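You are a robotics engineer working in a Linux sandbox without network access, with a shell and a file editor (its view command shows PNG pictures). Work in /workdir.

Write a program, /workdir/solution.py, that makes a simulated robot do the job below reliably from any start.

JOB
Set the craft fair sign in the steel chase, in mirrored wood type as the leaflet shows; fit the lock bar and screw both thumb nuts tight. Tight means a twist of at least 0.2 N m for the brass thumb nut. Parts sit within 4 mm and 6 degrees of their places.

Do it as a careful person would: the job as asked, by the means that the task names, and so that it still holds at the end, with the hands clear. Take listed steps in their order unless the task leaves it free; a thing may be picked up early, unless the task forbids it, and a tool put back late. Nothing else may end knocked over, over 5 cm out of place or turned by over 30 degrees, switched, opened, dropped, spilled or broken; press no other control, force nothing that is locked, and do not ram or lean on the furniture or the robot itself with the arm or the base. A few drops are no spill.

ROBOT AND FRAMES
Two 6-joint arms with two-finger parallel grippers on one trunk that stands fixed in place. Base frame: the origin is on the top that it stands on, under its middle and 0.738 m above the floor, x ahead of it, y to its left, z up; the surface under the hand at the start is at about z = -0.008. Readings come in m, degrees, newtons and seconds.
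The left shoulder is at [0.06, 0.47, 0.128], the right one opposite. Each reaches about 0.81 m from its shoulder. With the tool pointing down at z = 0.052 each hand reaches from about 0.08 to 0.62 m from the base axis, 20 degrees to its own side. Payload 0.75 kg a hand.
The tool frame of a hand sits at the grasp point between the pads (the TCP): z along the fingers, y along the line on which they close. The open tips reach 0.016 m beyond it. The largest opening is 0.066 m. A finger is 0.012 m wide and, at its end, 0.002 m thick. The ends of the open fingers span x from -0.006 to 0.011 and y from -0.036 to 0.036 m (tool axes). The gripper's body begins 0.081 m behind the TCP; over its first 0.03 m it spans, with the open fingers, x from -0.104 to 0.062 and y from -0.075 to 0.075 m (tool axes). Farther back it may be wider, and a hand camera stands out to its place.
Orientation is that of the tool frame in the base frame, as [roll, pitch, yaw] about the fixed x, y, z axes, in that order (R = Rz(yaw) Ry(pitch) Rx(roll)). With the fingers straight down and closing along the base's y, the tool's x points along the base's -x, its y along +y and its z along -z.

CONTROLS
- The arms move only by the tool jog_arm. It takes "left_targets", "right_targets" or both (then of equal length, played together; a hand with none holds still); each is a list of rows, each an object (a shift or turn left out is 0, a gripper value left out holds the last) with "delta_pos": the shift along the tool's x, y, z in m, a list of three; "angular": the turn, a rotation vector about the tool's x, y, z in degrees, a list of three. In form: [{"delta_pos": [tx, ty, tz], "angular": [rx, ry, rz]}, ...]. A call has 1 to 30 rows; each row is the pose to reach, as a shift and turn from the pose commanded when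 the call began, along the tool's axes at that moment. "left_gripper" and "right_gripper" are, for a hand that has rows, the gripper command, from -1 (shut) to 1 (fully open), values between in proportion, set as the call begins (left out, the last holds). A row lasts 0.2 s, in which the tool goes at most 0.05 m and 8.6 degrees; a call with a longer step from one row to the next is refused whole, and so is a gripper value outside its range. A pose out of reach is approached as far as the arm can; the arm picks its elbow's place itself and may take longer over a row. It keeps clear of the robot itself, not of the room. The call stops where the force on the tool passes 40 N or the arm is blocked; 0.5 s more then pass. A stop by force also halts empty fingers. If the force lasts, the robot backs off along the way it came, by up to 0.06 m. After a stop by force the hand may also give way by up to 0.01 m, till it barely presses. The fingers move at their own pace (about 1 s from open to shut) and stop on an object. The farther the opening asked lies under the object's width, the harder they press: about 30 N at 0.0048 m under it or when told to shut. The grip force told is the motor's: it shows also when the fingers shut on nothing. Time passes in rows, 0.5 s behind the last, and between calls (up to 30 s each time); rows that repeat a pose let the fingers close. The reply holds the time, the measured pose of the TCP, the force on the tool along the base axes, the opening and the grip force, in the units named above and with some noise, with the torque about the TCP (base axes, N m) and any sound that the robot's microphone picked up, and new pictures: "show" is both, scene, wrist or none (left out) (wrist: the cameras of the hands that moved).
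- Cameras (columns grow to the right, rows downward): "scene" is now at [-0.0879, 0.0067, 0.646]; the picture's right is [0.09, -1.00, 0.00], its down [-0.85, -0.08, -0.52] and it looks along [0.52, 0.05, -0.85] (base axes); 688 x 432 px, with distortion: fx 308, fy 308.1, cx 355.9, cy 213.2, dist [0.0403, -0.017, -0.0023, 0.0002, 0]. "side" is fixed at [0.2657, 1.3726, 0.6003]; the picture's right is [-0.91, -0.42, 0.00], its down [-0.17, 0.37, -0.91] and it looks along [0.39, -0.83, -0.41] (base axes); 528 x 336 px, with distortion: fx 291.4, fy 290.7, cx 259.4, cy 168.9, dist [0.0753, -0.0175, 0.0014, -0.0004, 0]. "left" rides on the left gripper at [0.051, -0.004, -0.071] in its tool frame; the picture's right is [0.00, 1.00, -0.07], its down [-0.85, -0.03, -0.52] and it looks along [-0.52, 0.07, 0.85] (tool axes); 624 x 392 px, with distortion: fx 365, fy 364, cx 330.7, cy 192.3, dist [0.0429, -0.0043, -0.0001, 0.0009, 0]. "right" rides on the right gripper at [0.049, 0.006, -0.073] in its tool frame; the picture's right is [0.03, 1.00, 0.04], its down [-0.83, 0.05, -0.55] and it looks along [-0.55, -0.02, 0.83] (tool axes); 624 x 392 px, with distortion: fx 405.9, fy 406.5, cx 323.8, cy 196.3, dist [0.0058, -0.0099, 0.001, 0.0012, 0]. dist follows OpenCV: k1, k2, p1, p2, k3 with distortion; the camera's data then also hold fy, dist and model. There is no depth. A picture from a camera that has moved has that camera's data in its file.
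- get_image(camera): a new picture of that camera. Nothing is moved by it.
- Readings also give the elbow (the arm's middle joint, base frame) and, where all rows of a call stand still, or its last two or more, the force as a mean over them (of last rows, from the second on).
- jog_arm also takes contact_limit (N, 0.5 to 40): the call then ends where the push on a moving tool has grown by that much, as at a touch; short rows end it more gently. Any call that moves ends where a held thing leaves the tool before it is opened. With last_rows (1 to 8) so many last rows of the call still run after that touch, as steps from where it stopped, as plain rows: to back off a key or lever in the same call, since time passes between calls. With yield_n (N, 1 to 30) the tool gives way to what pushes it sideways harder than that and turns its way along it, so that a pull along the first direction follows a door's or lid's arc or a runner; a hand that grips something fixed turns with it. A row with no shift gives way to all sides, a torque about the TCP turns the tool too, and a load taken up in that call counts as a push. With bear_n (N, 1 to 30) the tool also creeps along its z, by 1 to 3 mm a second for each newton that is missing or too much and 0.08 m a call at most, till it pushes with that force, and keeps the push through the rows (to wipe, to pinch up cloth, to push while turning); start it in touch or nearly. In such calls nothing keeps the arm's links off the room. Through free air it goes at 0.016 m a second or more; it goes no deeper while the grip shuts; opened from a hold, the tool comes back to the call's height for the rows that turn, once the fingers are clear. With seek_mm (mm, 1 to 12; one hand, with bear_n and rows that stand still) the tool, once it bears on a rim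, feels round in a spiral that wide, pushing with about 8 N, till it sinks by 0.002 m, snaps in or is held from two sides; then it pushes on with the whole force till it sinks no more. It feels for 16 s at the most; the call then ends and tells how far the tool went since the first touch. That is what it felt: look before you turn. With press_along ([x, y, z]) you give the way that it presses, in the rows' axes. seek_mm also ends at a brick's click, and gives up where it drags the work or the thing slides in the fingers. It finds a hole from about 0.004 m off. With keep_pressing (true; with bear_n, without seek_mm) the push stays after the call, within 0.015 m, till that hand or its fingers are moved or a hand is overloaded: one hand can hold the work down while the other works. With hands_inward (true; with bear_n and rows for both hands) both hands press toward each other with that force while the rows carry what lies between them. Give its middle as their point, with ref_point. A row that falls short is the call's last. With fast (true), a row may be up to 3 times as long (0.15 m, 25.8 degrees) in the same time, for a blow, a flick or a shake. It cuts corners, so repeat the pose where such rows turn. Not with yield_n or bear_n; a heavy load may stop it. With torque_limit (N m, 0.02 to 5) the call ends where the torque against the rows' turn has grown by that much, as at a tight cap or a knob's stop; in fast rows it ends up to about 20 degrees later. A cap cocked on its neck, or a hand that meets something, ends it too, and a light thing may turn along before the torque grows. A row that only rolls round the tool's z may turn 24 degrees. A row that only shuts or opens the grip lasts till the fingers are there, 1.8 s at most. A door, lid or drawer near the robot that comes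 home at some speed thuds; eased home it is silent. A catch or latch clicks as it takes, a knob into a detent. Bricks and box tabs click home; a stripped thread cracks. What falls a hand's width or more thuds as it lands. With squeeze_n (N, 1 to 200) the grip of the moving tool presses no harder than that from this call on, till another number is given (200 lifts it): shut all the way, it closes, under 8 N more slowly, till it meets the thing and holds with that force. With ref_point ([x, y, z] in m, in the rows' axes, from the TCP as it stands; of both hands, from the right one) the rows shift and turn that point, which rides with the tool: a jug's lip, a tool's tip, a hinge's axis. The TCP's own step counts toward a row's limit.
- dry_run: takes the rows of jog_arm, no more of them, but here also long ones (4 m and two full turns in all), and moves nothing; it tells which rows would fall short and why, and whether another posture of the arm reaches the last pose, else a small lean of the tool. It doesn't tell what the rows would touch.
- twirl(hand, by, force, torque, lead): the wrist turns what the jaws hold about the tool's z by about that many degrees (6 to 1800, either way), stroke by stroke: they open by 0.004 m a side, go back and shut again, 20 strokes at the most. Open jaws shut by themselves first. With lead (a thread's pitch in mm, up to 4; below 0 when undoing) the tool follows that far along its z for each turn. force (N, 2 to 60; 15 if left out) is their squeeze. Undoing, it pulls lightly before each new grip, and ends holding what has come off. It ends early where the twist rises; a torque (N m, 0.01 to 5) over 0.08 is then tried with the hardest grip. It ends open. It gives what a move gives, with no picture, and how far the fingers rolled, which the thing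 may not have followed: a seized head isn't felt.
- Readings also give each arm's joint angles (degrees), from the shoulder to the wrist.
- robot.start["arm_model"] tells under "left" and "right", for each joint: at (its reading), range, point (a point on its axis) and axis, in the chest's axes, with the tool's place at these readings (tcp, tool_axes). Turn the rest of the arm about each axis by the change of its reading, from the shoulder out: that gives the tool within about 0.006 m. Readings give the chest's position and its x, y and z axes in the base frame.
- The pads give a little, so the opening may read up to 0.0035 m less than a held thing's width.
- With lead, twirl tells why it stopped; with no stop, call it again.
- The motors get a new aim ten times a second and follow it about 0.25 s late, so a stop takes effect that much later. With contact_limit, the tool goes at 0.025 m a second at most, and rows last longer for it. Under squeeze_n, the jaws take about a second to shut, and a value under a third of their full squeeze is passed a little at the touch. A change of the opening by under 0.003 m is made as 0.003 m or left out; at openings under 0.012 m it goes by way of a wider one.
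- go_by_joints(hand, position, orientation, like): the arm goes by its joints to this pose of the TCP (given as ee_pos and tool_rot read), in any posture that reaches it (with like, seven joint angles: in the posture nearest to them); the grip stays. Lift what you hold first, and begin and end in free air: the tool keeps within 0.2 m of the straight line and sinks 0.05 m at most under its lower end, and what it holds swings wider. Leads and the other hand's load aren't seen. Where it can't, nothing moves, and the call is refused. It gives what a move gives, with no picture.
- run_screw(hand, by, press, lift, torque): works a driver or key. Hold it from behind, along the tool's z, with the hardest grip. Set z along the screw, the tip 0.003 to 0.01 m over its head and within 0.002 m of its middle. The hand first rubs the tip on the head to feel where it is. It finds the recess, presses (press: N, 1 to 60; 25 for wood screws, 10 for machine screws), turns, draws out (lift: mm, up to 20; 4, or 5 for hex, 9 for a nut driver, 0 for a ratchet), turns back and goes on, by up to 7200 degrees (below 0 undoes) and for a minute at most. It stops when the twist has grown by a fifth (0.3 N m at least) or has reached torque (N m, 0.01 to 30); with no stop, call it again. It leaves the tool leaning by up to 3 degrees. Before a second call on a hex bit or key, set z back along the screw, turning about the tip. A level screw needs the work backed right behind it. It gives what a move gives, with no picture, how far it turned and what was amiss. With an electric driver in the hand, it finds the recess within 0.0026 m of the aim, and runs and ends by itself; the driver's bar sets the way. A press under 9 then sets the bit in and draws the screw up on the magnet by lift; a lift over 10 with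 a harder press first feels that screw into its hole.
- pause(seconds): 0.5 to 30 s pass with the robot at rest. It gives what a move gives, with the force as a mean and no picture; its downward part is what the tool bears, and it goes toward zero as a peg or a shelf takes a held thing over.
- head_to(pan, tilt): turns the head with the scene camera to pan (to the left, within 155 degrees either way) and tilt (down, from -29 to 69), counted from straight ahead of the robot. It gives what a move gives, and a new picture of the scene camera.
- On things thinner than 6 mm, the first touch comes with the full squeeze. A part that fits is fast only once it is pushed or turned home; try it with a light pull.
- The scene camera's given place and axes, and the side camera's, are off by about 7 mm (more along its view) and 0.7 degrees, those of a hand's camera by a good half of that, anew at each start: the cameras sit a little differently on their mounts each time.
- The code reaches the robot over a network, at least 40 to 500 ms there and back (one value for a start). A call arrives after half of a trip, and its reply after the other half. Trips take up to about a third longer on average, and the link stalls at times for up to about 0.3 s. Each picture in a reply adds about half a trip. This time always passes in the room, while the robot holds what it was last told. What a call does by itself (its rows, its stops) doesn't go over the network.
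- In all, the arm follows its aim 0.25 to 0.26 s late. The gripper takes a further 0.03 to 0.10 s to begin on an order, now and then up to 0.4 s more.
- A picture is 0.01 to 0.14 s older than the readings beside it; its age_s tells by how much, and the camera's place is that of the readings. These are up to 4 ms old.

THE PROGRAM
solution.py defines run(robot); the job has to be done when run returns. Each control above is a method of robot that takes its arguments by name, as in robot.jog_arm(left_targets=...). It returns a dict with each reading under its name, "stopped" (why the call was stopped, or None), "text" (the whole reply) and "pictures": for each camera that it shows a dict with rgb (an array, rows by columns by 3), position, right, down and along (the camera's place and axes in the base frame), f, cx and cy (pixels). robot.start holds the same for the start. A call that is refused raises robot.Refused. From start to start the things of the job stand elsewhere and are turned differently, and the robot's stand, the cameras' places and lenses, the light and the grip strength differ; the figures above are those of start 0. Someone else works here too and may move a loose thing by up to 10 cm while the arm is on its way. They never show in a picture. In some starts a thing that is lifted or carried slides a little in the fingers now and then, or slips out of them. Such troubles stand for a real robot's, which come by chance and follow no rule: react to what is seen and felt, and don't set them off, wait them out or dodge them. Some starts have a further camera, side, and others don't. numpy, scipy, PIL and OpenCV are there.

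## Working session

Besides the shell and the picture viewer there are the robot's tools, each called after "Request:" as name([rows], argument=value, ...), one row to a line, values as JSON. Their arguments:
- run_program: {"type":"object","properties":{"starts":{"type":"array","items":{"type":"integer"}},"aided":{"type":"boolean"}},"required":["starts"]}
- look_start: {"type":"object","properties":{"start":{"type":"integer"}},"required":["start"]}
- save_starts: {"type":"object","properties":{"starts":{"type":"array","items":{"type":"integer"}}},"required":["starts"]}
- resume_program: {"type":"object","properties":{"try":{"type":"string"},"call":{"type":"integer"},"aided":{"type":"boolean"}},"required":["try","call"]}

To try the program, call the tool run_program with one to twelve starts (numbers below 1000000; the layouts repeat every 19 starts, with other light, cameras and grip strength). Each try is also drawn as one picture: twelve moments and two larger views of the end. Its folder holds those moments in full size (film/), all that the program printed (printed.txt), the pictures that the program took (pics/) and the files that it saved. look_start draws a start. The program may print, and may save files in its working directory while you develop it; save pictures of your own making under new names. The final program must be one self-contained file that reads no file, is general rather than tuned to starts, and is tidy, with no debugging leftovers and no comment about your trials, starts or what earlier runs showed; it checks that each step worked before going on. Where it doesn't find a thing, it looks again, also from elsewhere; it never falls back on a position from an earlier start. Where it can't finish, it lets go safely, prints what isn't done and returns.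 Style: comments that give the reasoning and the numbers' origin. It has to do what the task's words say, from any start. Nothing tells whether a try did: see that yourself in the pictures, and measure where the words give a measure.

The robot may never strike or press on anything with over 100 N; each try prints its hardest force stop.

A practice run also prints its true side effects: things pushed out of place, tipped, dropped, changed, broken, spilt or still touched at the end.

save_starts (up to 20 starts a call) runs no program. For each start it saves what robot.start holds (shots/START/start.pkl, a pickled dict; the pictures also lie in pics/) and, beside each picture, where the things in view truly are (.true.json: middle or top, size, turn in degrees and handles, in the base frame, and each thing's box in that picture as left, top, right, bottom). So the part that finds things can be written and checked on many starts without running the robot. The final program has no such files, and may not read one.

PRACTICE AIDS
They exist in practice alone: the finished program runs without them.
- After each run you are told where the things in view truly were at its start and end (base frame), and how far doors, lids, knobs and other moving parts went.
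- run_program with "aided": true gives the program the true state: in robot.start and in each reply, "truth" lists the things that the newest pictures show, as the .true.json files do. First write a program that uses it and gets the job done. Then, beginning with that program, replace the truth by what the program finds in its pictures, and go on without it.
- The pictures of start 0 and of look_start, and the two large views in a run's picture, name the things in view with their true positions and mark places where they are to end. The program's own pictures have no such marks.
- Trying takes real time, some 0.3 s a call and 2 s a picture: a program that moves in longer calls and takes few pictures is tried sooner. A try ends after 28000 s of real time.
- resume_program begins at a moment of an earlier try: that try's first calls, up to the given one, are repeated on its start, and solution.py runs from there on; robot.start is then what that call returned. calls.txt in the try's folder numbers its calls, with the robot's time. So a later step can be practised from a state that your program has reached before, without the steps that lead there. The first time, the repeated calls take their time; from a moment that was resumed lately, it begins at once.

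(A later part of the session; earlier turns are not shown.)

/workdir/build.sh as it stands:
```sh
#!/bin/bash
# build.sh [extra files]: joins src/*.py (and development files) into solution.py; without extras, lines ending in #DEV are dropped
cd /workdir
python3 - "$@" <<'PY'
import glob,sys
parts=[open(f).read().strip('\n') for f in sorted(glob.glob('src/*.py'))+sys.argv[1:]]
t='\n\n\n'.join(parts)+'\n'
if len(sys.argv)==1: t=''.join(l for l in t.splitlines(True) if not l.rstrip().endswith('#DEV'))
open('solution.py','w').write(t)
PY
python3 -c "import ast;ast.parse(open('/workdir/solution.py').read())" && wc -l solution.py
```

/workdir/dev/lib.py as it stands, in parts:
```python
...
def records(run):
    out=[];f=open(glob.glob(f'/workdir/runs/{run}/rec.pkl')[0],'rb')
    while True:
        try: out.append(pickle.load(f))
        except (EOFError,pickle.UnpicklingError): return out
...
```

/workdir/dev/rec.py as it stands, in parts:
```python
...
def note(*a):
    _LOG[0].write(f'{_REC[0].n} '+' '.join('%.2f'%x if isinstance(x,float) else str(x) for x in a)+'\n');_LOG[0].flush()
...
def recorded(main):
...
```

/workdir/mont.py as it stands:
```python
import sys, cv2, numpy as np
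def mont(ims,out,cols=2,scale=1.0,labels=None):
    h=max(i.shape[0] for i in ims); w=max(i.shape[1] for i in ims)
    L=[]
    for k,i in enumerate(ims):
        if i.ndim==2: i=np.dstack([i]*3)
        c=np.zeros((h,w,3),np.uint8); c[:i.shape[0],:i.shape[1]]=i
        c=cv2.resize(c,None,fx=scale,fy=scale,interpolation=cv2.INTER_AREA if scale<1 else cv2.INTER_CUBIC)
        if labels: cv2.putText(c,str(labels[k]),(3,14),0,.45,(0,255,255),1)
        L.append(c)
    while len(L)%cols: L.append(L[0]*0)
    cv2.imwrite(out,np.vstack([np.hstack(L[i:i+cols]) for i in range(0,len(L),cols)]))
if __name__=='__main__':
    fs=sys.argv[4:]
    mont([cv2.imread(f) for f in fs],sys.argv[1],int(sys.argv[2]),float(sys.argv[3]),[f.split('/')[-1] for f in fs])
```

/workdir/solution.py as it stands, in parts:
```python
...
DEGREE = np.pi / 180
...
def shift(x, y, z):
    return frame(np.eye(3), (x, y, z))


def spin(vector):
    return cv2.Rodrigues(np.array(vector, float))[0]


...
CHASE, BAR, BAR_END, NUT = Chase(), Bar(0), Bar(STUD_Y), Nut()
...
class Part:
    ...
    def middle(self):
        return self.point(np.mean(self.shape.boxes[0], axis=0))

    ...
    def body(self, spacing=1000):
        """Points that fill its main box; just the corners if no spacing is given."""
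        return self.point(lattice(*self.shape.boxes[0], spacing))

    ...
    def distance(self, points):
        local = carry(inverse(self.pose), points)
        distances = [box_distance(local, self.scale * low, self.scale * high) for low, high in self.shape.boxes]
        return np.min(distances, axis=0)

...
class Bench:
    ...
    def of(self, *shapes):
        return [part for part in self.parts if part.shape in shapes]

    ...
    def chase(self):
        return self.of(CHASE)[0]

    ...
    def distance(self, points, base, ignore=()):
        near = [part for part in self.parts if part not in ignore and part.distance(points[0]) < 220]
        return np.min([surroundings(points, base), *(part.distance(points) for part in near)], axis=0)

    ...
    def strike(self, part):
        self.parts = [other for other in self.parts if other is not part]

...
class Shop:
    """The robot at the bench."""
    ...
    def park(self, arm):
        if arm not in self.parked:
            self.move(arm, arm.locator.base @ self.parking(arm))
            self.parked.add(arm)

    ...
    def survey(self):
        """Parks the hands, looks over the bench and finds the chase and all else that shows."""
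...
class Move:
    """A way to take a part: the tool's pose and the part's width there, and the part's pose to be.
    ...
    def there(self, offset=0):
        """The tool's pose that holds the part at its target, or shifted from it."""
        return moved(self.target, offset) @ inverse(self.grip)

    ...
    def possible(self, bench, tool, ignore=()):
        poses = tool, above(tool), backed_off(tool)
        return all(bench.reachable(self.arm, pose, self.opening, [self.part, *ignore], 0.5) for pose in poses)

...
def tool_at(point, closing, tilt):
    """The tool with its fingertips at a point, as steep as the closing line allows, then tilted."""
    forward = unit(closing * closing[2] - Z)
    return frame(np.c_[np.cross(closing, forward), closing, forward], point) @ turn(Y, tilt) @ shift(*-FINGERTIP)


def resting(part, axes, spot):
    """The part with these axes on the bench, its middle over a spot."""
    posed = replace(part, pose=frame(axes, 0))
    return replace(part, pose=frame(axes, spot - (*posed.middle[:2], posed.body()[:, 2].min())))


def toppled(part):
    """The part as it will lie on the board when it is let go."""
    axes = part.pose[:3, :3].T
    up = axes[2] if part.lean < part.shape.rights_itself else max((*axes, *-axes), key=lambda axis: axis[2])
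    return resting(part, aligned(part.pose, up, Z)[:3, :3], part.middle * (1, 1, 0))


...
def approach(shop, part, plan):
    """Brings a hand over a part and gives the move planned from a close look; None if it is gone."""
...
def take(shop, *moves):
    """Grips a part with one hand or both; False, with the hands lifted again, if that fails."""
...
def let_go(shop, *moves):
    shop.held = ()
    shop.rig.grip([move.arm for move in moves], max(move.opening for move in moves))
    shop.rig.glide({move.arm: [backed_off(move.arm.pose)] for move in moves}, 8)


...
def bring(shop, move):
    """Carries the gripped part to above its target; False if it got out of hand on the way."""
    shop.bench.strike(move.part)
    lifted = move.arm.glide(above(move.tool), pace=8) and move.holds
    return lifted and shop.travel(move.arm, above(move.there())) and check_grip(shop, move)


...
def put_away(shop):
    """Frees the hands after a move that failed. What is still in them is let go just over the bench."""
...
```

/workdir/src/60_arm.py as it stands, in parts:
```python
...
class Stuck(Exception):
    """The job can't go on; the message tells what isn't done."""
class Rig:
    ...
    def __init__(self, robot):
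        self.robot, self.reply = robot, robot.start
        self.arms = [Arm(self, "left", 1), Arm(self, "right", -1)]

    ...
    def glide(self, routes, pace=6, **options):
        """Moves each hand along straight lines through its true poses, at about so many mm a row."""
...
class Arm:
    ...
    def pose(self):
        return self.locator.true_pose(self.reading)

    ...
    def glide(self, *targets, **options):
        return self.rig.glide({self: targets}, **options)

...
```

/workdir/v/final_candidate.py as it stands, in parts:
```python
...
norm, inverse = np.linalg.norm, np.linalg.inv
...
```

```bash
cd /workdir && grep -v -E " off | chase " runs/048_start760002/notes.txt | cut -c1-150 | grep -A32 -m1 "move thumb"; cat > dev/tumble.py <<'E'
# ---- development only: test fixture that lays some parts on a side or on their face, then runs the job afresh
CALL_LIMIT=1600
def tumbling(shop,part,seed):
    rng=np.random.default_rng(seed);bench=shop.bench;rest=copy.copy(bench);rest.strike(part)
    for _ in range(4000):
        arm=shop.arms[rng.integers(2)];line,width=part.shape.grips[rng.integers(len(part.shape.grips)-1)]
        closing=rng.choice((1,-1))*part.pose[:3,:3]@line;tilt=rng.choice((38,-38));yaw=rng.uniform(0,6.3);spot=np.r_[rng.uniform(-145,145),rng.uniform(-390,390),0]
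        if abs(closing[2])>.3: continue
        move=Move(arm,part,tool_at(part.middle,closing,tilt)@shift(0,0,2),part.scale*width)
        lain=resting(part,spin(Z*yaw)@spin(closing*-2*tilt*DEGREE)@part.pose[:3,:3],spot);move.target=lain.pose
        if lain.lean>part.lean+50 and 8<min(k.distance(lain.body(8)).min() for k in rest.parts) and move.possible(bench,move.tool) and move.possible(rest,move.there()):
            if part.shape is NUT: part.pose=part.pose  
            return move
    raise Stuck('no tumble')
_run=run.__closure__[0].cell_contents
def main(robot):
    shop=Shop(robot);shop.survey();b=shop.bench;seed=int(abs(b.chase.middle[0])*1e4);rng=np.random.default_rng(seed)
    up=[p for p in b.blocks if p.lean<3]
    for part,times in [*zip([up[i] for i in rng.permutation(len(up))[:2]],(1,2)),(b.of(NUT)[0],1+rng.integers(2))]:
        for k in range(times):
            try: move=approach(shop,part,lambda:tumbling(shop,part,seed+k+len(part.shape.name)+ord(part.shape.name[-1])))
            except Stuck: break
            if not(move and take(shop,move) and bring(shop,move)): put_away(shop);break
            move.arm.glide(move.there(-2*Z),pace=4);let_go(shop,move);part.pose=move.target;part.pose=toppled(part).pose;part.unread=part.shape is not NUT;b.note(part)
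            note('TUMBLED',part.shape.name,part.middle.round(),round(part.lean),part.pose[2,:3].round(1))
    for arm in shop.arms: shop.park(arm)
    note('FRESH');_run(robot)
run=recorded(main)
E
sed -i 's/self.robot, self.reply = robot, robot.start/&/' src/60_arm.py; sed -i 's/^    note(.FRESH.);_run(robot)/    note("FRESH");robot.start=shop.rig.reply;_run(robot)/; /if part.shape is NUT: part.pose=part.pose/d' dev/tumble.py; ./build.sh dev/rec.py dev/tumble.py; python3 -c "
import solution as s; print(s._run, s._run.__code__.co_names[:5])"
```

```text
114 move thumb nut [-138.  -89.   11.] 90 left False [-136.   21.   11.] tilt 0 0
119   down [-0.48  0.1  -0.27]
120   shut -0.2 [-0.69  0.8  -0.29] 33.2
123   held [ 0.37  0.08  0.42 -0.    0.47  0.05] 0.89
127   placed True [-0.27 -0.24  0.19  0.8   0.02 -0.44]
135 move thumb nut [-140.   15.   11.] 90 left False [-139.  -58.    3.] tilt 38 39
140   down [-0.22 -0.54  0.97]
141   shut -0.2 [-0.23  0.17  0.86] 32.8
144   held [ 1.08 -0.31  0.96  0.47  2.32 -0.66] 0.77
148   placed True [ -0.47   0.33  -2.77 -12.14   7.28  -0.  ]
148 move thumb nut [-140.  -57.    8.] 0 right True [ -52. -179.   27.] tilt 0 0
153   down [ 0.53 -0.48 -0.68]
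154   shut -1.2 [ 0.52 -0.99 -1.2 ] 32.8
157   held [ 0.15  0.24 -1.41 -0.79 -0.24 -0.01] 0.85
159   held [ 0.03  0.08  0.03 -0.32  0.33 -0.01] 0.89
159   over stud [-0.02 -0.1   2.89]
160   on stud [ 0.08 -0.15 -3.27]
161   held [ 0.23 -0.02  0.01 -0.19  0.09 -0.  ] 0.87
164   placed True [  -0.     -0.22    0.17   -0.04    0.38 -153.35]
170   nut [ 0.09 -0.22] 7.07 0.42 []
173   stroke 149.14 0.06 [1.0, 1.5, 5.3] [ 0.27 -0.34 -1.31]
177   nut [ 0.05 -0.15] 6.13 0.25 []
181   stroke 149.41 0.08 [-1.6, -1.4, 8.0] [ 0.29 -1.5  -1.46]
185   nut [ 0.1  -0.16] 5.48 0.35 []
190   stroke 149.34 0.02 [-0.6, -1.1, 8.5] [-0.15 -0.97 -2.61]
194   nut [ 0.01 -0.13] 4.57 0.33 []
198   stroke 149.16 0.07 [3.2, 3.6, 11.1] [ 0.36 -0.16 -0.98]
201   nut [ 0.01 -0.14] 3.72 0.27 []
204   stroke 149.23 0.08 [2.1, 4.0, 8.7] [ 0.41 -0.52 -1.72]
208   nut [ 0.04 -0.09] 3.03 0.28 []
212   stroke 149.07 0.10 [0.1, -1.1, 9.6] [ 0.32 -1.15 -1.53]
216   nut [ 0.05 -0.11] 2.23 0.23 []
221   stroke 148.84 0.05 [1.1, -0.3, 6.1] [ 0.32 -0.57 -2.1 ]
2765 solution.py
<function run at 0x7fc028c4df80> ('Shop', 'work', 'print', 'Stuck', 'Refused')
```

Request:
run_program(starts=[190006,190012,190015,190016,190000,190003], aided=true)

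```text
start 190006: the program ran to its end; ended at 3912 s after 1383 calls; force stops 0; side effects: none; picture: runs/049_start190006/film.png
truly, at the start (base frame, m): steel type chase middle [0.329, 0.096, 0.027], turned -93.0 degrees; letter r block middle [0.295, -0.231, 0.022], turned 12.0 degrees; letter i block middle [0.197, 0.501, 0.022], turned 80.0 degrees; letter a block middle [0.241, -0.319, 0.022], turned 53.0 degrees; letter f block middle [0.361, 0.499, 0.022], turned -91.0 degrees; flower block middle [0.348, -0.228, 0.022], turned 149.0 degrees; letter t block middle [0.189, 0.306, 0.022], turned -36.0 degrees; letter f block middle [0.314, 0.468, 0.022], turned 82.0 degrees; letter a block middle [0.251, 0.412, 0.022], turned -145.0 degrees; letter r block middle [0.163, -0.202, 0.012], turned -126.0 degrees; letter c block middle [0.378, -0.295, 0.022], turned 44.0 degrees; lock bar middle [0.226, 0.097, 0.017], turned 93.0 degrees; brass thumb nut middle [0.436, -0.073, 0.019], turned -91.0 degrees; brass thumb nut middle [0.463, 0.095, 0.019], turned 165.0 degrees; blue work board middle [0.361, 0.101, 0.005], turned -88.0 degrees; typesetting leaflet middle [0.654, 0.087, 0.132], turned -91.0 degrees
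truly, at the end (base frame, m): steel type chase middle [0.329, 0.096, 0.027], turned -93.0 degrees; letter r block middle [0.339, 0.206, 0.032], turned -93.0 degrees; letter i block middle [0.338, 0.186, 0.032], turned -93.0 degrees; letter a block middle [0.33, 0.041, 0.032], turned -93.0 degrees; letter f block middle [0.331, 0.065, 0.032], turned -93.0 degrees; flower block middle [0.334, 0.114, 0.032], turned 87.0 degrees; letter t block middle [0.333, 0.087, 0.032], turned -93.0 degrees; letter f block middle [0.335, 0.14, 0.032], turned -93.0 degrees; letter a block middle [0.336, 0.165, 0.032], turned -93.0 degrees; letter r block middle [0.329, 0.013, 0.032], turned -93.0 degrees; letter c block middle [0.327, -0.014, 0.032], turned -93.0 degrees; lock bar middle [0.305, 0.098, 0.026], turned 87.0 degrees; brass thumb nut middle [0.313, 0.261, 0.039], turned -126.0 degrees; brass thumb nut middle [0.296, -0.065, 0.039], turned 52.0 degrees; purple t-shirt middle [0.352, -0.464, 0.031], its own corners (two of the hem, then the upper outer ends) [[0.265, -0.475, 0.0], [0.339, -0.459, 0.0], [0.402, -0.561, 0.0], [0.291, -0.39, 0.0]], the middle of its top edge [0.441, -0.487, 0.001], 21% lying open; blue work board middle [0.361, 0.101, 0.005], turned -88.0 degrees
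The sign is set, the lock bar is on and both thumb nuts are tight.

start 190012: the program ran to its end; ended at 2026 s after 809 calls; force stops 0; side effects: none; picture: runs/049_start190012/film.png
truly, at the start (base frame, m): steel type chase middle [0.321, 0.029, 0.025], turned -93.0 degrees; letter r block middle [0.384, -0.285, 0.021], turned 126.0 degrees; letter i block middle [0.292, 0.392, 0.021], turned 136.0 degrees; letter a block middle [0.146, -0.143, 0.012], turned 59.0 degrees; letter f block middle [0.363, 0.422, 0.021], turned -171.0 degrees; flower block middle [0.324, -0.239, 0.021], turned 5.0 degrees; letter t block middle [0.195, 0.321, 0.021], turned 133.0 degrees; letter f block middle [0.236, -0.276, 0.021], turned -111.0 degrees; letter a block middle [0.156, 0.257, 0.009], turned -70.0 degrees; letter r block middle [0.215, -0.319, 0.021], turned 145.0 degrees; letter c block middle [0.299, 0.297, 0.021], turned 175.0 degrees; lock bar middle [0.232, 0.047, 0.015], turned 94.0 degrees; brass thumb nut middle [0.467, -0.058, 0.017], turned 144.0 degrees; brass thumb nut middle [0.452, 0.07, 0.017], turned 51.0 degrees; blue work board middle [0.353, 0.05, 0.004], turned -92.0 degrees; typesetting leaflet middle [0.648, 0.042, 0.13], turned -91.0 degrees
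truly, at the end (base frame, m): steel type chase middle [0.321, 0.029, 0.025], turned -93.0 degrees; letter r block middle [0.33, 0.138, 0.03], turned -93.0 degrees; letter i block middle [0.329, 0.118, 0.03], turned 87.0 degrees; letter a block middle [0.322, -0.026, 0.03], turned -93.0 degrees; letter f block middle [0.327, 0.073, 0.03], turned -93.0 degrees; flower block middle [0.326, 0.047, 0.03], turned -93.0 degrees; letter t block middle [0.325, 0.02, 0.03], turned -93.0 degrees; letter f block middle [0.323, -0.002, 0.03], turned -93.0 degrees; letter a block middle [0.328, 0.097, 0.03], turned -93.0 degrees; letter r block middle [0.321, -0.054, 0.03], turned -93.0 degrees; letter c block middle [0.32, -0.08, 0.03], turned -93.0 degrees; lock bar middle [0.297, 0.03, 0.025], turned 87.0 degrees; brass thumb nut middle [0.304, 0.192, 0.038], turned 63.0 degrees; brass thumb nut middle [0.289, -0.132, 0.038], turned 145.0 degrees; purple t-shirt middle [0.308, -0.513, 0.03], its own corners (two of the hem, then the upper outer ends) [[0.221, -0.519, -0.001], [0.295, -0.508, -0.001], [0.351, -0.614, -0.001], [0.251, -0.437, -0.001]], the middle of its top edge [0.395, -0.542, 0.0], 21% lying open; yellow round brick middle [0.271, 0.406, -0.178], turned 88.0 degrees
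The sign is set, the lock bar is on and both thumb nuts are tight.

start 190015: the program ran to its end; ended at 2111 s after 844 calls; force stops 0; side effects: none; picture: runs/049_start190015/film.png
truly, at the start (base frame, m): steel type chase middle [0.327, 0.199, 0.026], turned -89.0 degrees; letter r block middle [0.178, -0.186, 0.01], turned 105.0 degrees; letter i block middle [0.183, 0.595, 0.016], turned -61.0 degrees; letter a block middle [0.274, 0.579, 0.022], turned -46.0 degrees; letter f block middle [0.331, 0.458, 0.022], turned 157.0 degrees; flower block middle [0.376, -0.033, 0.022], turned -146.0 degrees; letter t block middle [0.366, 0.59, 0.022], turned 95.0 degrees; letter f block middle [0.368, -0.204, 0.022], turned 24.0 degrees; letter a block middle [0.226, 0.516, 0.022], turned 9.0 degrees; letter r block middle [0.283, -0.256, 0.012], turned 39.0 degrees; letter c block middle [0.334, -0.136, 0.022], turned -86.0 degrees; lock bar middle [0.236, 0.198, 0.016], turned 92.0 degrees; brass thumb nut middle [0.509, 0.36, 0.018], turned 115.0 degrees; brass thumb nut middle [0.477, 0.235, 0.018], turned -116.0 degrees; blue work board middle [0.371, 0.2, 0.005], turned -89.0 degrees; typesetting leaflet middle [0.681, 0.22, 0.131], turned -89.0 degrees
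truly, at the end (base frame, m): steel type chase middle [0.327, 0.199, 0.026], turned -89.0 degrees; letter r block middle [0.33, 0.31, 0.031], turned -89.0 degrees; letter i block middle [0.33, 0.29, 0.031], turned 91.0 degrees; letter a block middle [0.332, 0.143, 0.031], turned -89.0 degrees; letter f block middle [0.331, 0.244, 0.031], turned -89.0 degrees; flower block middle [0.331, 0.218, 0.031], turned 91.0 degrees; letter t block middle [0.331, 0.19, 0.031], turned -89.0 degrees; letter f block middle [0.332, 0.168, 0.031], turned -89.0 degrees; letter a block middle [0.33, 0.269, 0.031], turned -89.0 degrees; letter r block middle [0.332, 0.115, 0.031], turned -90.0 degrees; letter c block middle [0.333, 0.088, 0.031], turned -89.0 degrees; lock bar middle [0.303, 0.199, 0.026], turned 91.0 degrees; brass thumb nut middle [0.3, 0.363, 0.039], turned 10.0 degrees; brass thumb nut middle [0.305, 0.035, 0.039], turned 34.0 degrees; purple t-shirt middle [0.353, -0.364, 0.03], its own corners (two of the hem, then the upper outer ends) [[0.266, -0.375, 0.0], [0.339, -0.36, 0.0], [0.4, -0.463, 0.0], [0.292, -0.291, 0.0]], the middle of its top edge [0.441, -0.389, 0.0], 21% lying open; blue work board middle [0.371, 0.2, 0.005], turned -89.0 degrees
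The sign is set, the lock bar is on and both thumb nuts are tight.

start 190016: the program ran to its end; ended at 2044 s after 826 calls; force stops 0; side effects: none; picture: runs/049_start190016/film.png
truly, at the start (base frame, m): steel type chase middle [0.322, 0.145, 0.027], turned -95.0 degrees; letter r block middle [0.285, 0.362, 0.023], turned 115.0 degrees; letter i block middle [0.22, 0.422, 0.023], turned -34.0 degrees; letter a block middle [0.272, -0.164, 0.023], turned 160.0 degrees; letter f block middle [0.435, 0.456, 0.023], turned 110.0 degrees; flower block middle [0.39, -0.131, 0.023], turned 72.0 degrees; letter t block middle [0.273, -0.237, 0.023], turned -118.0 degrees; letter f block middle [0.35, -0.248, 0.023], turned -121.0 degrees; letter a block middle [0.339, 0.532, 0.023], turned 38.0 degrees; letter r block middle [0.154, -0.065, 0.013], turned -133.0 degrees; letter c block middle [0.226, 0.512, 0.023], turned 147.0 degrees; lock bar middle [0.231, 0.136, 0.017], turned 85.0 degrees; brass thumb nut middle [0.427, 0.184, 0.019], turned 76.0 degrees; brass thumb nut middle [0.456, -0.023, 0.019], turned -151.0 degrees; blue work board middle [0.353, 0.144, 0.006], turned -92.0 degrees; purple t-shirt middle [0.31, -0.419, 0.032], its own corners (two of the hem, then the upper outer ends) [[0.222, -0.425, 0.001], [0.297, -0.413, 0.001], [0.353, -0.519, 0.001], [0.253, -0.342, 0.001]], the middle of its top edge [0.397, -0.447, 0.002], 21% lying open
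truly, at the end (base frame, m): steel type chase middle [0.322, 0.145, 0.027], turned -95.0 degrees; letter r block middle [0.335, 0.252, 0.032], turned -95.0 degrees; letter i block middle [0.333, 0.232, 0.032], turned 85.0 degrees; letter a block middle [0.322, 0.091, 0.032], turned -95.0 degrees; letter f block middle [0.329, 0.188, 0.032], turned -95.0 degrees; flower block middle [0.328, 0.163, 0.032], turned 85.0 degrees; letter t block middle [0.325, 0.137, 0.032], turned -95.0 degrees; letter f block middle [0.324, 0.115, 0.032], turned -95.0 degrees; letter a block middle [0.331, 0.212, 0.032], turned -95.0 degrees; letter r block middle [0.319, 0.063, 0.032], turned -95.0 degrees; letter c block middle [0.317, 0.038, 0.032], turned -95.0 degrees; lock bar middle [0.299, 0.148, 0.027], turned 85.0 degrees; brass thumb nut middle [0.311, 0.306, 0.04], turned 139.0 degrees; brass thumb nut middle [0.285, -0.011, 0.04], turned -138.0 degrees; purple t-shirt middle [0.31, -0.419, 0.032], its own corners (two of the hem, then the upper outer ends) [[0.222, -0.425, 0.001], [0.297, -0.413, 0.001], [0.353, -0.519, 0.001], [0.253, -0.342, 0.001]], the middle of its top edge [0.397, -0.447, 0.002], 21% lying open; blue work board middle [0.354, 0.144, 0.006], turned -92.0 degrees
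The sign is set, the lock bar is on and both thumb nuts are tight.

start 190000: the program ran to its end; ended at 1870 s after 735 calls; force stops 0; side effects: none; picture: runs/049_start190000/film.png
truly, at the start (base frame, m): steel type chase middle [0.293, 0.107, 0.019], turned -95.0 degrees; letter r block middle [0.242, -0.282, 0.014], turned -111.0 degrees; letter i block middle [0.227, 0.447, 0.014], turned 150.0 degrees; letter a block middle [0.252, 0.326, 0.014], turned 113.0 degrees; letter f block middle [0.289, 0.484, 0.014], turned -124.0 degrees; flower block middle [0.127, -0.255, 0.002], turned -179.0 degrees; letter t block middle [0.463, 0.319, 0.014], turned -149.0 degrees; letter f block middle [0.302, -0.243, 0.014], turned 4.0 degrees; letter a block middle [0.29, -0.303, 0.014], turned 163.0 degrees; letter r block middle [0.157, -0.16, 0.014], turned 175.0 degrees; letter c block middle [0.285, 0.404, 0.014], turned 121.0 degrees; lock bar middle [0.205, 0.084, 0.009], turned 88.0 degrees; brass thumb nut middle [0.452, 0.265, 0.011], turned -48.0 degrees; brass thumb nut middle [0.44, -0.063, 0.011], turned 66.0 degrees; purple t-shirt middle [0.282, -0.485, 0.024], its own corners (two of the hem, then the upper outer ends) [[0.194, -0.489, -0.007], [0.269, -0.479, -0.007], [0.323, -0.587, -0.007], [0.227, -0.407, -0.007]], the middle of its top edge [0.368, -0.516, -0.007], 21% lying open; blue work board middle [0.339, 0.077, -0.002], turned -93.0 degrees
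truly, at the end (base frame, m): steel type chase middle [0.293, 0.107, 0.019], turned -95.0 degrees; letter r block middle [0.289, 0.025, 0.024], turned -95.0 degrees; letter i block middle [0.305, 0.195, 0.024], turned -95.0 degrees; letter a block middle [0.303, 0.174, 0.024], turned -95.0 degrees; letter f block middle [0.301, 0.15, 0.024], turned -95.0 degrees; flower block middle [0.299, 0.124, 0.024], turned -95.0 degrees; letter t block middle [0.296, 0.098, 0.024], turned -95.0 degrees; letter f block middle [0.294, 0.076, 0.024], turned -95.0 degrees; letter a block middle [0.292, 0.052, 0.024], turned -95.0 degrees; letter r block middle [0.307, 0.214, 0.024], turned -95.0 degrees; letter c block middle [0.287, -0.002, 0.024], turned -95.0 degrees; lock bar middle [0.269, 0.11, 0.018], turned 84.0 degrees; brass thumb nut middle [0.284, 0.269, 0.032], turned -9.0 degrees; brass thumb nut middle [0.254, -0.051, 0.032], turned -82.0 degrees; purple t-shirt middle [0.282, -0.485, 0.024], its own corners (two of the hem, then the upper outer ends) [[0.194, -0.489, -0.007], [0.269, -0.479, -0.007], [0.323, -0.587, -0.007], [0.227, -0.407, -0.007]], the middle of its top edge [0.368, -0.516, -0.007], 21% lying open; blue work board middle [0.34, 0.077, -0.002], turned -93.0 degrees
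The sign is set, the lock bar is on and both thumb nuts are tight.

start 190003: the program ran to its end; ended at 2042 s after 795 calls; force stops 0; side effects: none; picture: runs/049_start190003/film.png
truly, at the start (base frame, m): steel type chase middle [0.295, 0.097, 0.026], turned -90.0 degrees; letter r block middle [0.205, 0.397, 0.021], turned 74.0 degrees; letter i block middle [0.223, 0.443, 0.021], turned -157.0 degrees; letter a block middle [0.331, -0.151, 0.021], turned -171.0 degrees; letter f block middle [0.455, 0.318, 0.021], turned -165.0 degrees; flower block middle [0.332, -0.33, 0.021], turned -66.0 degrees; letter t block middle [0.271, -0.299, 0.021], turned 109.0 degrees; letter f block middle [0.193, 0.299, 0.021], turned -128.0 degrees; letter a block middle [0.318, 0.496, 0.021], turned -80.0 degrees; letter r block middle [0.268, -0.176, 0.021], turned -91.0 degrees; letter c block middle [0.318, -0.254, 0.021], turned 1.0 degrees; lock bar middle [0.2, 0.038, 0.016], turned 90.0 degrees; brass thumb nut middle [0.456, 0.171, 0.018], turned -130.0 degrees; brass thumb nut middle [0.476, 0.007, 0.018], turned 148.0 degrees; blue work board middle [0.339, 0.096, 0.004], turned -90.0 degrees; purple t-shirt middle [0.308, -0.468, 0.031], its own corners (two of the hem, then the upper outer ends) [[0.221, -0.476, 0.0], [0.295, -0.462, 0.0], [0.354, -0.567, -0.001], [0.25, -0.392, -0.001]], the middle of its top edge [0.396, -0.494, 0.0], 21% lying open
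truly, at the end (base frame, m): steel type chase middle [0.316, 0.014, 0.026], turned -94.0 degrees; letter r block middle [0.327, 0.122, 0.031], turned -94.0 degrees; letter i block middle [0.325, 0.101, 0.031], turned -94.0 degrees; letter a block middle [0.324, 0.08, 0.031], turned -94.0 degrees; letter f block middle [0.322, 0.056, 0.031], turned -94.0 degrees; flower block middle [0.32, 0.029, 0.031], turned 86.0 degrees; letter t block middle [0.319, 0.002, 0.031], turned -94.0 degrees; letter f block middle [0.317, -0.019, 0.031], turned -94.0 degrees; letter a block middle [0.315, -0.044, 0.031], turned -94.0 degrees; letter r block middle [0.313, -0.072, 0.031], turned -94.0 degrees; letter c block middle [0.312, -0.097, 0.031], turned -94.0 degrees; lock bar middle [0.291, 0.015, 0.025], turned 86.0 degrees; brass thumb nut middle [0.302, 0.178, 0.039], turned 101.0 degrees; brass thumb nut middle [0.28, -0.148, 0.039], turned -19.0 degrees; purple t-shirt middle [0.308, -0.468, 0.031], its own corners (two of the hem, then the upper outer ends) [[0.221, -0.476, 0.0], [0.295, -0.462, 0.0], [0.354, -0.567, -0.001], [0.25, -0.392, -0.001]], the middle of its top edge [0.396, -0.494, 0.0], 21% lying open; blue work board middle [0.34, 0.096, 0.004], turned -90.0 degrees
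The sign is set, the lock bar is on and both thumb nuts are tight.
```

```bash
cd /workdir; grep -E "TUMBLED|FRESH|move |GONE|MISSED|SLIP|PUT AWAY|survey|placed False|STUCK|tuck" runs/049_start190006/notes.txt | cut -c1-120 | head -90; grep -c search runs/049_*/notes.txt; python3 - <<'E'
exec(open('/workdir/dev/lib.py').read())
R=records('049_start190003');last=None
for n,(_,_,r) in enumerate(R):
    if isinstance(r,dict):
        for t in r.get('truth',[]):
            if 'chase' in t['name']:
                c=np.array(t.get('middle') or t['centre'])
                if last is None or norm(c-last[1])>.002: print(last and last[0],n,c,r['left_ee_pos'],r['right_ee_pos'])
                last=n,c
E
head -30 runs/049_start190003/notes.txt | cut -c1-130
```

```text
89 survey 1.00 I*RCAATFFR 2 1
89 move letter A [-133. -415.   11.] 0 right False [ 120. -239.   17.] tilt 38 38
102 TUMBLED letter A [ 110. -234.   17.] 90 [0. 1. 0.]
102 move letter C [   5. -397.   11.] 0 right False [-91. 111.  12.] tilt 38 38
115 TUMBLED letter C [-95. 101.  12.] 90 [ 1. -0.  0.]
115 move letter C [-95. 101.  12.] 90 left False [ 21. 247.  24.] tilt 38 38
128 TUMBLED letter C [ 19. 246.  11.] 180 [ 0. -0. -1.]
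128 move thumb nut [102. -10.   8.] 0 right False [  -8. -232.   15.] tilt 38 38
143 TUMBLED thumb nut [ -15. -235.   11.] 90 [-0. -1.  0.]
145 FRESH
221 survey 1.00 FFIRA*RTAC 2 1
228 move letter R [ 17. 246.  11.] 180 left False [ 13. 232.  18.] tilt 38 39
240   placed False [ -0.21  -0.11  -4.23   5.59 -10.39  -0.  ]
251 move letter R [ 17. 238.  13.] 90 left False [ 20. 236.   3.] tilt 38 39
263   placed False [  2.43   1.2   -3.26   6.28 -12.72   0.  ]
358 move letter R [ -76. -330.   11.] 0 right False [-140. -222.    0.] tilt 0 0
461 move letter R [-140. -222.   11.] 0 left True [-19. 105.   9.] tilt 20 20
486 move letter I [-152.  404.   11.] 0 left False [-81. 237.   0.] tilt 13 13
499 move letter I [-82. 238.  11.] 0 left True [-20.  86.   9.] tilt 0 0
516 move letter A [-101.  314.   11.] 0 left True [-22.  65.   9.] tilt 0 0
531 move letter F [-36. 369.  11.] 0 left True [-24.  41.   9.] tilt 0 0
547 move flower [ -23. -329.   11.] 0 right True [-26.  14.   9.] tilt 20 20
564 move letter T [-166.  210.   11.] 0 left True [-29. -13.   9.] tilt 0 0
581 move letter F [ 11. 397.  11.] 0 left True [-31. -34.   9.] tilt 0 0
603 move letter A [ 105. -231.   17.] 90 right False [-138. -223.    4.] tilt 38 39
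616   placed False [-2.48  1.07 -4.18  5.6  13.01  0.  ]
618 move letter A [-138. -223.   11.] 0 right True [-33. -59.   9.] tilt 10 10
739 STUCK the letter R was not found
818 survey 1.00 RIAF*TFACR 2 1
824 move letter R [-205. -297.    1.] 90 right False [-143. -222.    3.] tilt 38 39
826 move letter R [-205. -297.    0.] 91 right False [  49. -103.    3.] tilt 38 38
829   GONE
840 move letter R [-205. -297.    1.] 90 right False [-143. -222.    3.] tilt 38 39
856   placed False [  2.61  -0.4   -3.18  -2.08 -13.66   0.  ]
866 move letter R [-144. -222.   11.] 180 right False [-151. -221.   18.] tilt 38 39
868 move letter R [-144. -222.   10.] 180 right False [-129. -224.   18.] tilt 38 38
880   placed False [ 0.29 -0.04 -4.7   1.76 13.13 -0.  ]
890 move letter R [-135. -222.   13.] 90 right False [-137. -223.    3.] tilt 38 39
902   placed False [-2.54  0.32 -3.08  1.66 13.28 -0.  ]
904 move letter R [-136. -223.   11.] 0 right True [-35. -86.   9.] tilt 0 0
921 move letter C [  3. 249.  11.] 0 left True [ -37. -112.    9.] tilt 0 0
945 move letter F [-25.  40.  20.] 0 left True [-24.  40.   9.] tilt 0 0
955 move flower [-28.  14.  20.] 0 left True [-26.  14.   9.] tilt 0 0
966 move letter T [-30. -13.  20.] 0 left True [-29. -13.   9.] tilt 0 0
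975 move letter F [-32. -34.  20.] 0 left True [-31. -34.   9.] tilt 0 0
985 move letter A [-34. -59.  20.] 0 left True [-33. -59.   9.] tilt 0 0
994 move letter R [-36. -86.  20.] 0 left True [-35. -86.   9.] tilt 0 0
1057 move thumb nut [  70. -176.    8.] 0 right False [-125.  -89.    0.] tilt 0 0
1069 move thumb nut [-125.  -91.    8.] 0 left True [-43. 161.  27.] tilt 0 0
1192 move thumb nut [  51. -178.   26.] 4 right True [ -71. -164.   27.] tilt 0 4
1196   GONE
1214 move thumb nut [ -17. -240.   11.] 90 right False [ -15. -238.   11.] tilt 0 0
1233 move thumb nut [ -22. -237.   11.] 90 right False [ -20. -237.    3.] tilt 38 39
1247 move thumb nut [ -20. -238.    8.] 0 right True [ -71. -164.   27.] tilt 0 0
runs/049_start190000/notes.txt:2
runs/049_start190003/notes.txt:17
runs/049_start190006/notes.txt:175
runs/049_start190012/notes.txt:14
runs/049_start190015/notes.txt:28
runs/049_start190016/notes.txt:25
None 0 [0.29 0.1  0.03] [0.3301, 0.1224, 0.2225] [0.3636, -0.2044, 0.2237]
612 613 [0.29 0.09 0.04] [0.2645, 0.2538, 0.0886] [0.3012, -0.4259, 0.2483]
613 614 [0.32 0.01 0.03] [0.2942, 0.116, 0.094] [0.3012, -0.426, 0.2483]
29 mount [-4.47  1.24  3.46 -0.11 -0.07 -0.39] 1.00 0.07
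29 balance [1.03 0.98 0.99]
42 mount [-2.88 -1.83  3.63  0.07 -0.1   0.03] 1.00 0.06
42 balance [0.98 1.03 1.  ]
42 survey 1.00 ACRIFAT*RF 2 1
42 move letter R [ -69. -273.   11.] 0 right False [ -53. -286.   13.] tilt 38 38
47   down [ 0.21 -1.03 -0.48]
48   shut -1.2 [ 0.35 -0.54 -0.26] 32.7
51   held [-0.91  0.59 -0.02 -2.56 -1.75 -0.81] 0.76
54 TUMBLED letter R [ -61. -279.   13.] 90 [ 1. -0. -0.]
54 move letter F [-148.  202.   11.] 0 left False [-112.  230.   10.] tilt 38 38
60   down [-0.46 -0.35  0.04]
61   shut -1.2 [-0.36 -0.26 -0.06] 32.8
64   held [ 0.56  0.11  0.7  -0.4   5.84  0.19] 0.87
67 TUMBLED letter F [-104.  237.   10.] 90 [ 1. -0.  0.]
67 move letter F [-104.  237.   10.] 90 left False [  73. -103.   24.] tilt 38 38
70 move letter F [-100.  242.   10.] 90 left False [-31. 336.  24.] tilt 38 38
75   down [-0.56 -0.52 -0.09]
76   shut -1.2 [-0.57 -0.42 -0.19] 32.7
79   held [ 0.12 -0.01 -1.69 -0.29  1.67 -0.04] 0.94
82 TUMBLED letter F [-29. 338.  11.] 180 [-0. -0. -1.]
82 move thumb nut [137. -88.   8.] 0 left False [ 30. 337.  11.] tilt 38 38
86   down [-1.02 -0.13 -2.17]
87   shut -1.2 [-0.13 -0.34 -1.77] 33.4
90   held [-0.86 -0.11 -0.6   0.32 -0.33 -0.25] 0.90
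93 TUMBLED thumb nut [ 28. 330.  11.] 90 [-1.  0.  0.]
93 move thumb nut [ 28. 330.  11.] 90 left False [ 59. 206.  17.] tilt 38 38
96 move thumb nut [ 24. 328.  13.] 89 left False [-110.  258.   18.] tilt 38 38
101   down [-0.68  0.96 -0.45]
103   shut -0.5 [0.29 0.23 0.01] 32.8
```

```bash
cd /workdir && ls && ls src && wc -l src/* && cat build.sh && ls runs | tail -20
```

```text
build.sh
dev
exp
lay.py
mont.py
pics
runs
shots
solution.py
src
start0
v
00_header.py
10_geometry.py
20_kinematics.py
30_view.py
40_locate.py
50_parts.py
55_find.py
60_arm.py
65_bench.py
70_shop.py
72_handle.py
75_type.py
80_bar.py
85_nuts.py
90_run.py
    21 src/00_header.py
    93 src/10_geometry.py
    75 src/20_kinematics.py
   177 src/30_view.py
   216 src/40_locate.py
   277 src/50_parts.py
   380 src/55_find.py
   199 src/60_arm.py
   224 src/65_bench.py
   144 src/70_shop.py
   347 src/72_handle.py
   157 src/75_type.py
   130 src/80_bar.py
   161 src/85_nuts.py
    52 src/90_run.py
  2653 total
#!/bin/bash
# build.sh [extra files]: joins src/*.py (and development files) into solution.py; without extras, lines ending in #DEV are dropped
cd /workdir
python3 - "$@" <<'PY'
import glob,sys
parts=[open(f).read().strip('\n') for f in sorted(glob.glob('src/*.py'))+sys.argv[1:]]
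t='\n\n\n'.join(parts)+'\n'
if len(sys.argv)==1: t=''.join(l for l in t.splitlines(True) if not l.rstrip().endswith('#DEV'))
open('solution.py','w').write(t)
PY
python3 -c "import ast;ast.parse(open('/workdir/solution.py').read())" && wc -l solution.py
046_start334112
047_start760000
047_start760001
047_start760002
047_start760003
047_start760004
047_start760005
047_start760006
047_start760007
047_start760008
047_start760009
047_start760010
047_start760011
048_start760002
049_start190000
049_start190003
049_start190006
049_start190012
049_start190015
049_start190016
```

```bash
cd /workdir && ls runs/049_start190003 | head -20 && wc -l runs/049_start190003/notes.txt && awk '{ if ($1+0>=560 && $1+0<=640) print }' runs/049_start190003/notes.txt | cut -c1-260 | head -120
```

```text
calls.txt
film
film.png
last.pkl
notes.txt
pics
printed.txt
rec.pkl
solution.py
339 runs/049_start190003/notes.txt
560   twist 0.21 lag 0.47 [-0.16  0.26] 22.20
561   twist 0.26 lag 0.46 [-0.19  0.1 ] 22.20
562   twist 0.31 lag 0.54 [-0.12  0.05] 22.20
563   twist 0.46 lag 0.62 [-0.15  0.02] 22.60
572   whole chase [ 0.09 -0.11 -0.  ] 0.85
572 inspected [-0.51 -0.08  0.    0.05] [-0.49 -0.17  0.    0.11] [-0.5  -0.37  0.    0.06] [-0.66 -0.3   0.    0.01] [-0.71 -0.35 -0.    0.06] [-0.64 -0.45  0.    0.2 ] [-0.55 -0.35  0.    0.25] [-0.59 -0.34  0.    0.01] [-0.48 -0.55  0.    0.07] [-0.45 -0.7 
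574 search [-34. -82.   0.]
576 search [ -80. -104.    0.]
578 search [-82. -18.   0.]
580 search [   4. -154.    0.]
582 search [ -48. -168.    0.]
584 search [-152.  -58.    0.]
586 search [-154. -132.    0.]
591 search [  94. -140.    0.]
595 search [-150.   12.    0.]
599 search [  52. -232.    0.]
602 search [-234.  -80.    0.]
605 search [ 26. 110.   0.]
607 search [-108.  116.    0.]
607 move thumb nut [-69. 162.  38.] 5 left True [ -68. -163.   27.] tilt 0 5
609   chase [-0.32  0.29 -0.06] 0.94 56
611   down [ 0.68 -0.53  0.03]
612   shut -0.5 [ 0.77  0.49 -0.28] 33.0
614   > jog_arm stopped in row 11 (left hand): the held thing left the tool; the commanded pose is now the measured one
614   PUT AWAY [0.0]
622   whole chase [4.91 1.72 0.58] 0.29
622 STUCK the chase is not where it was seen
```

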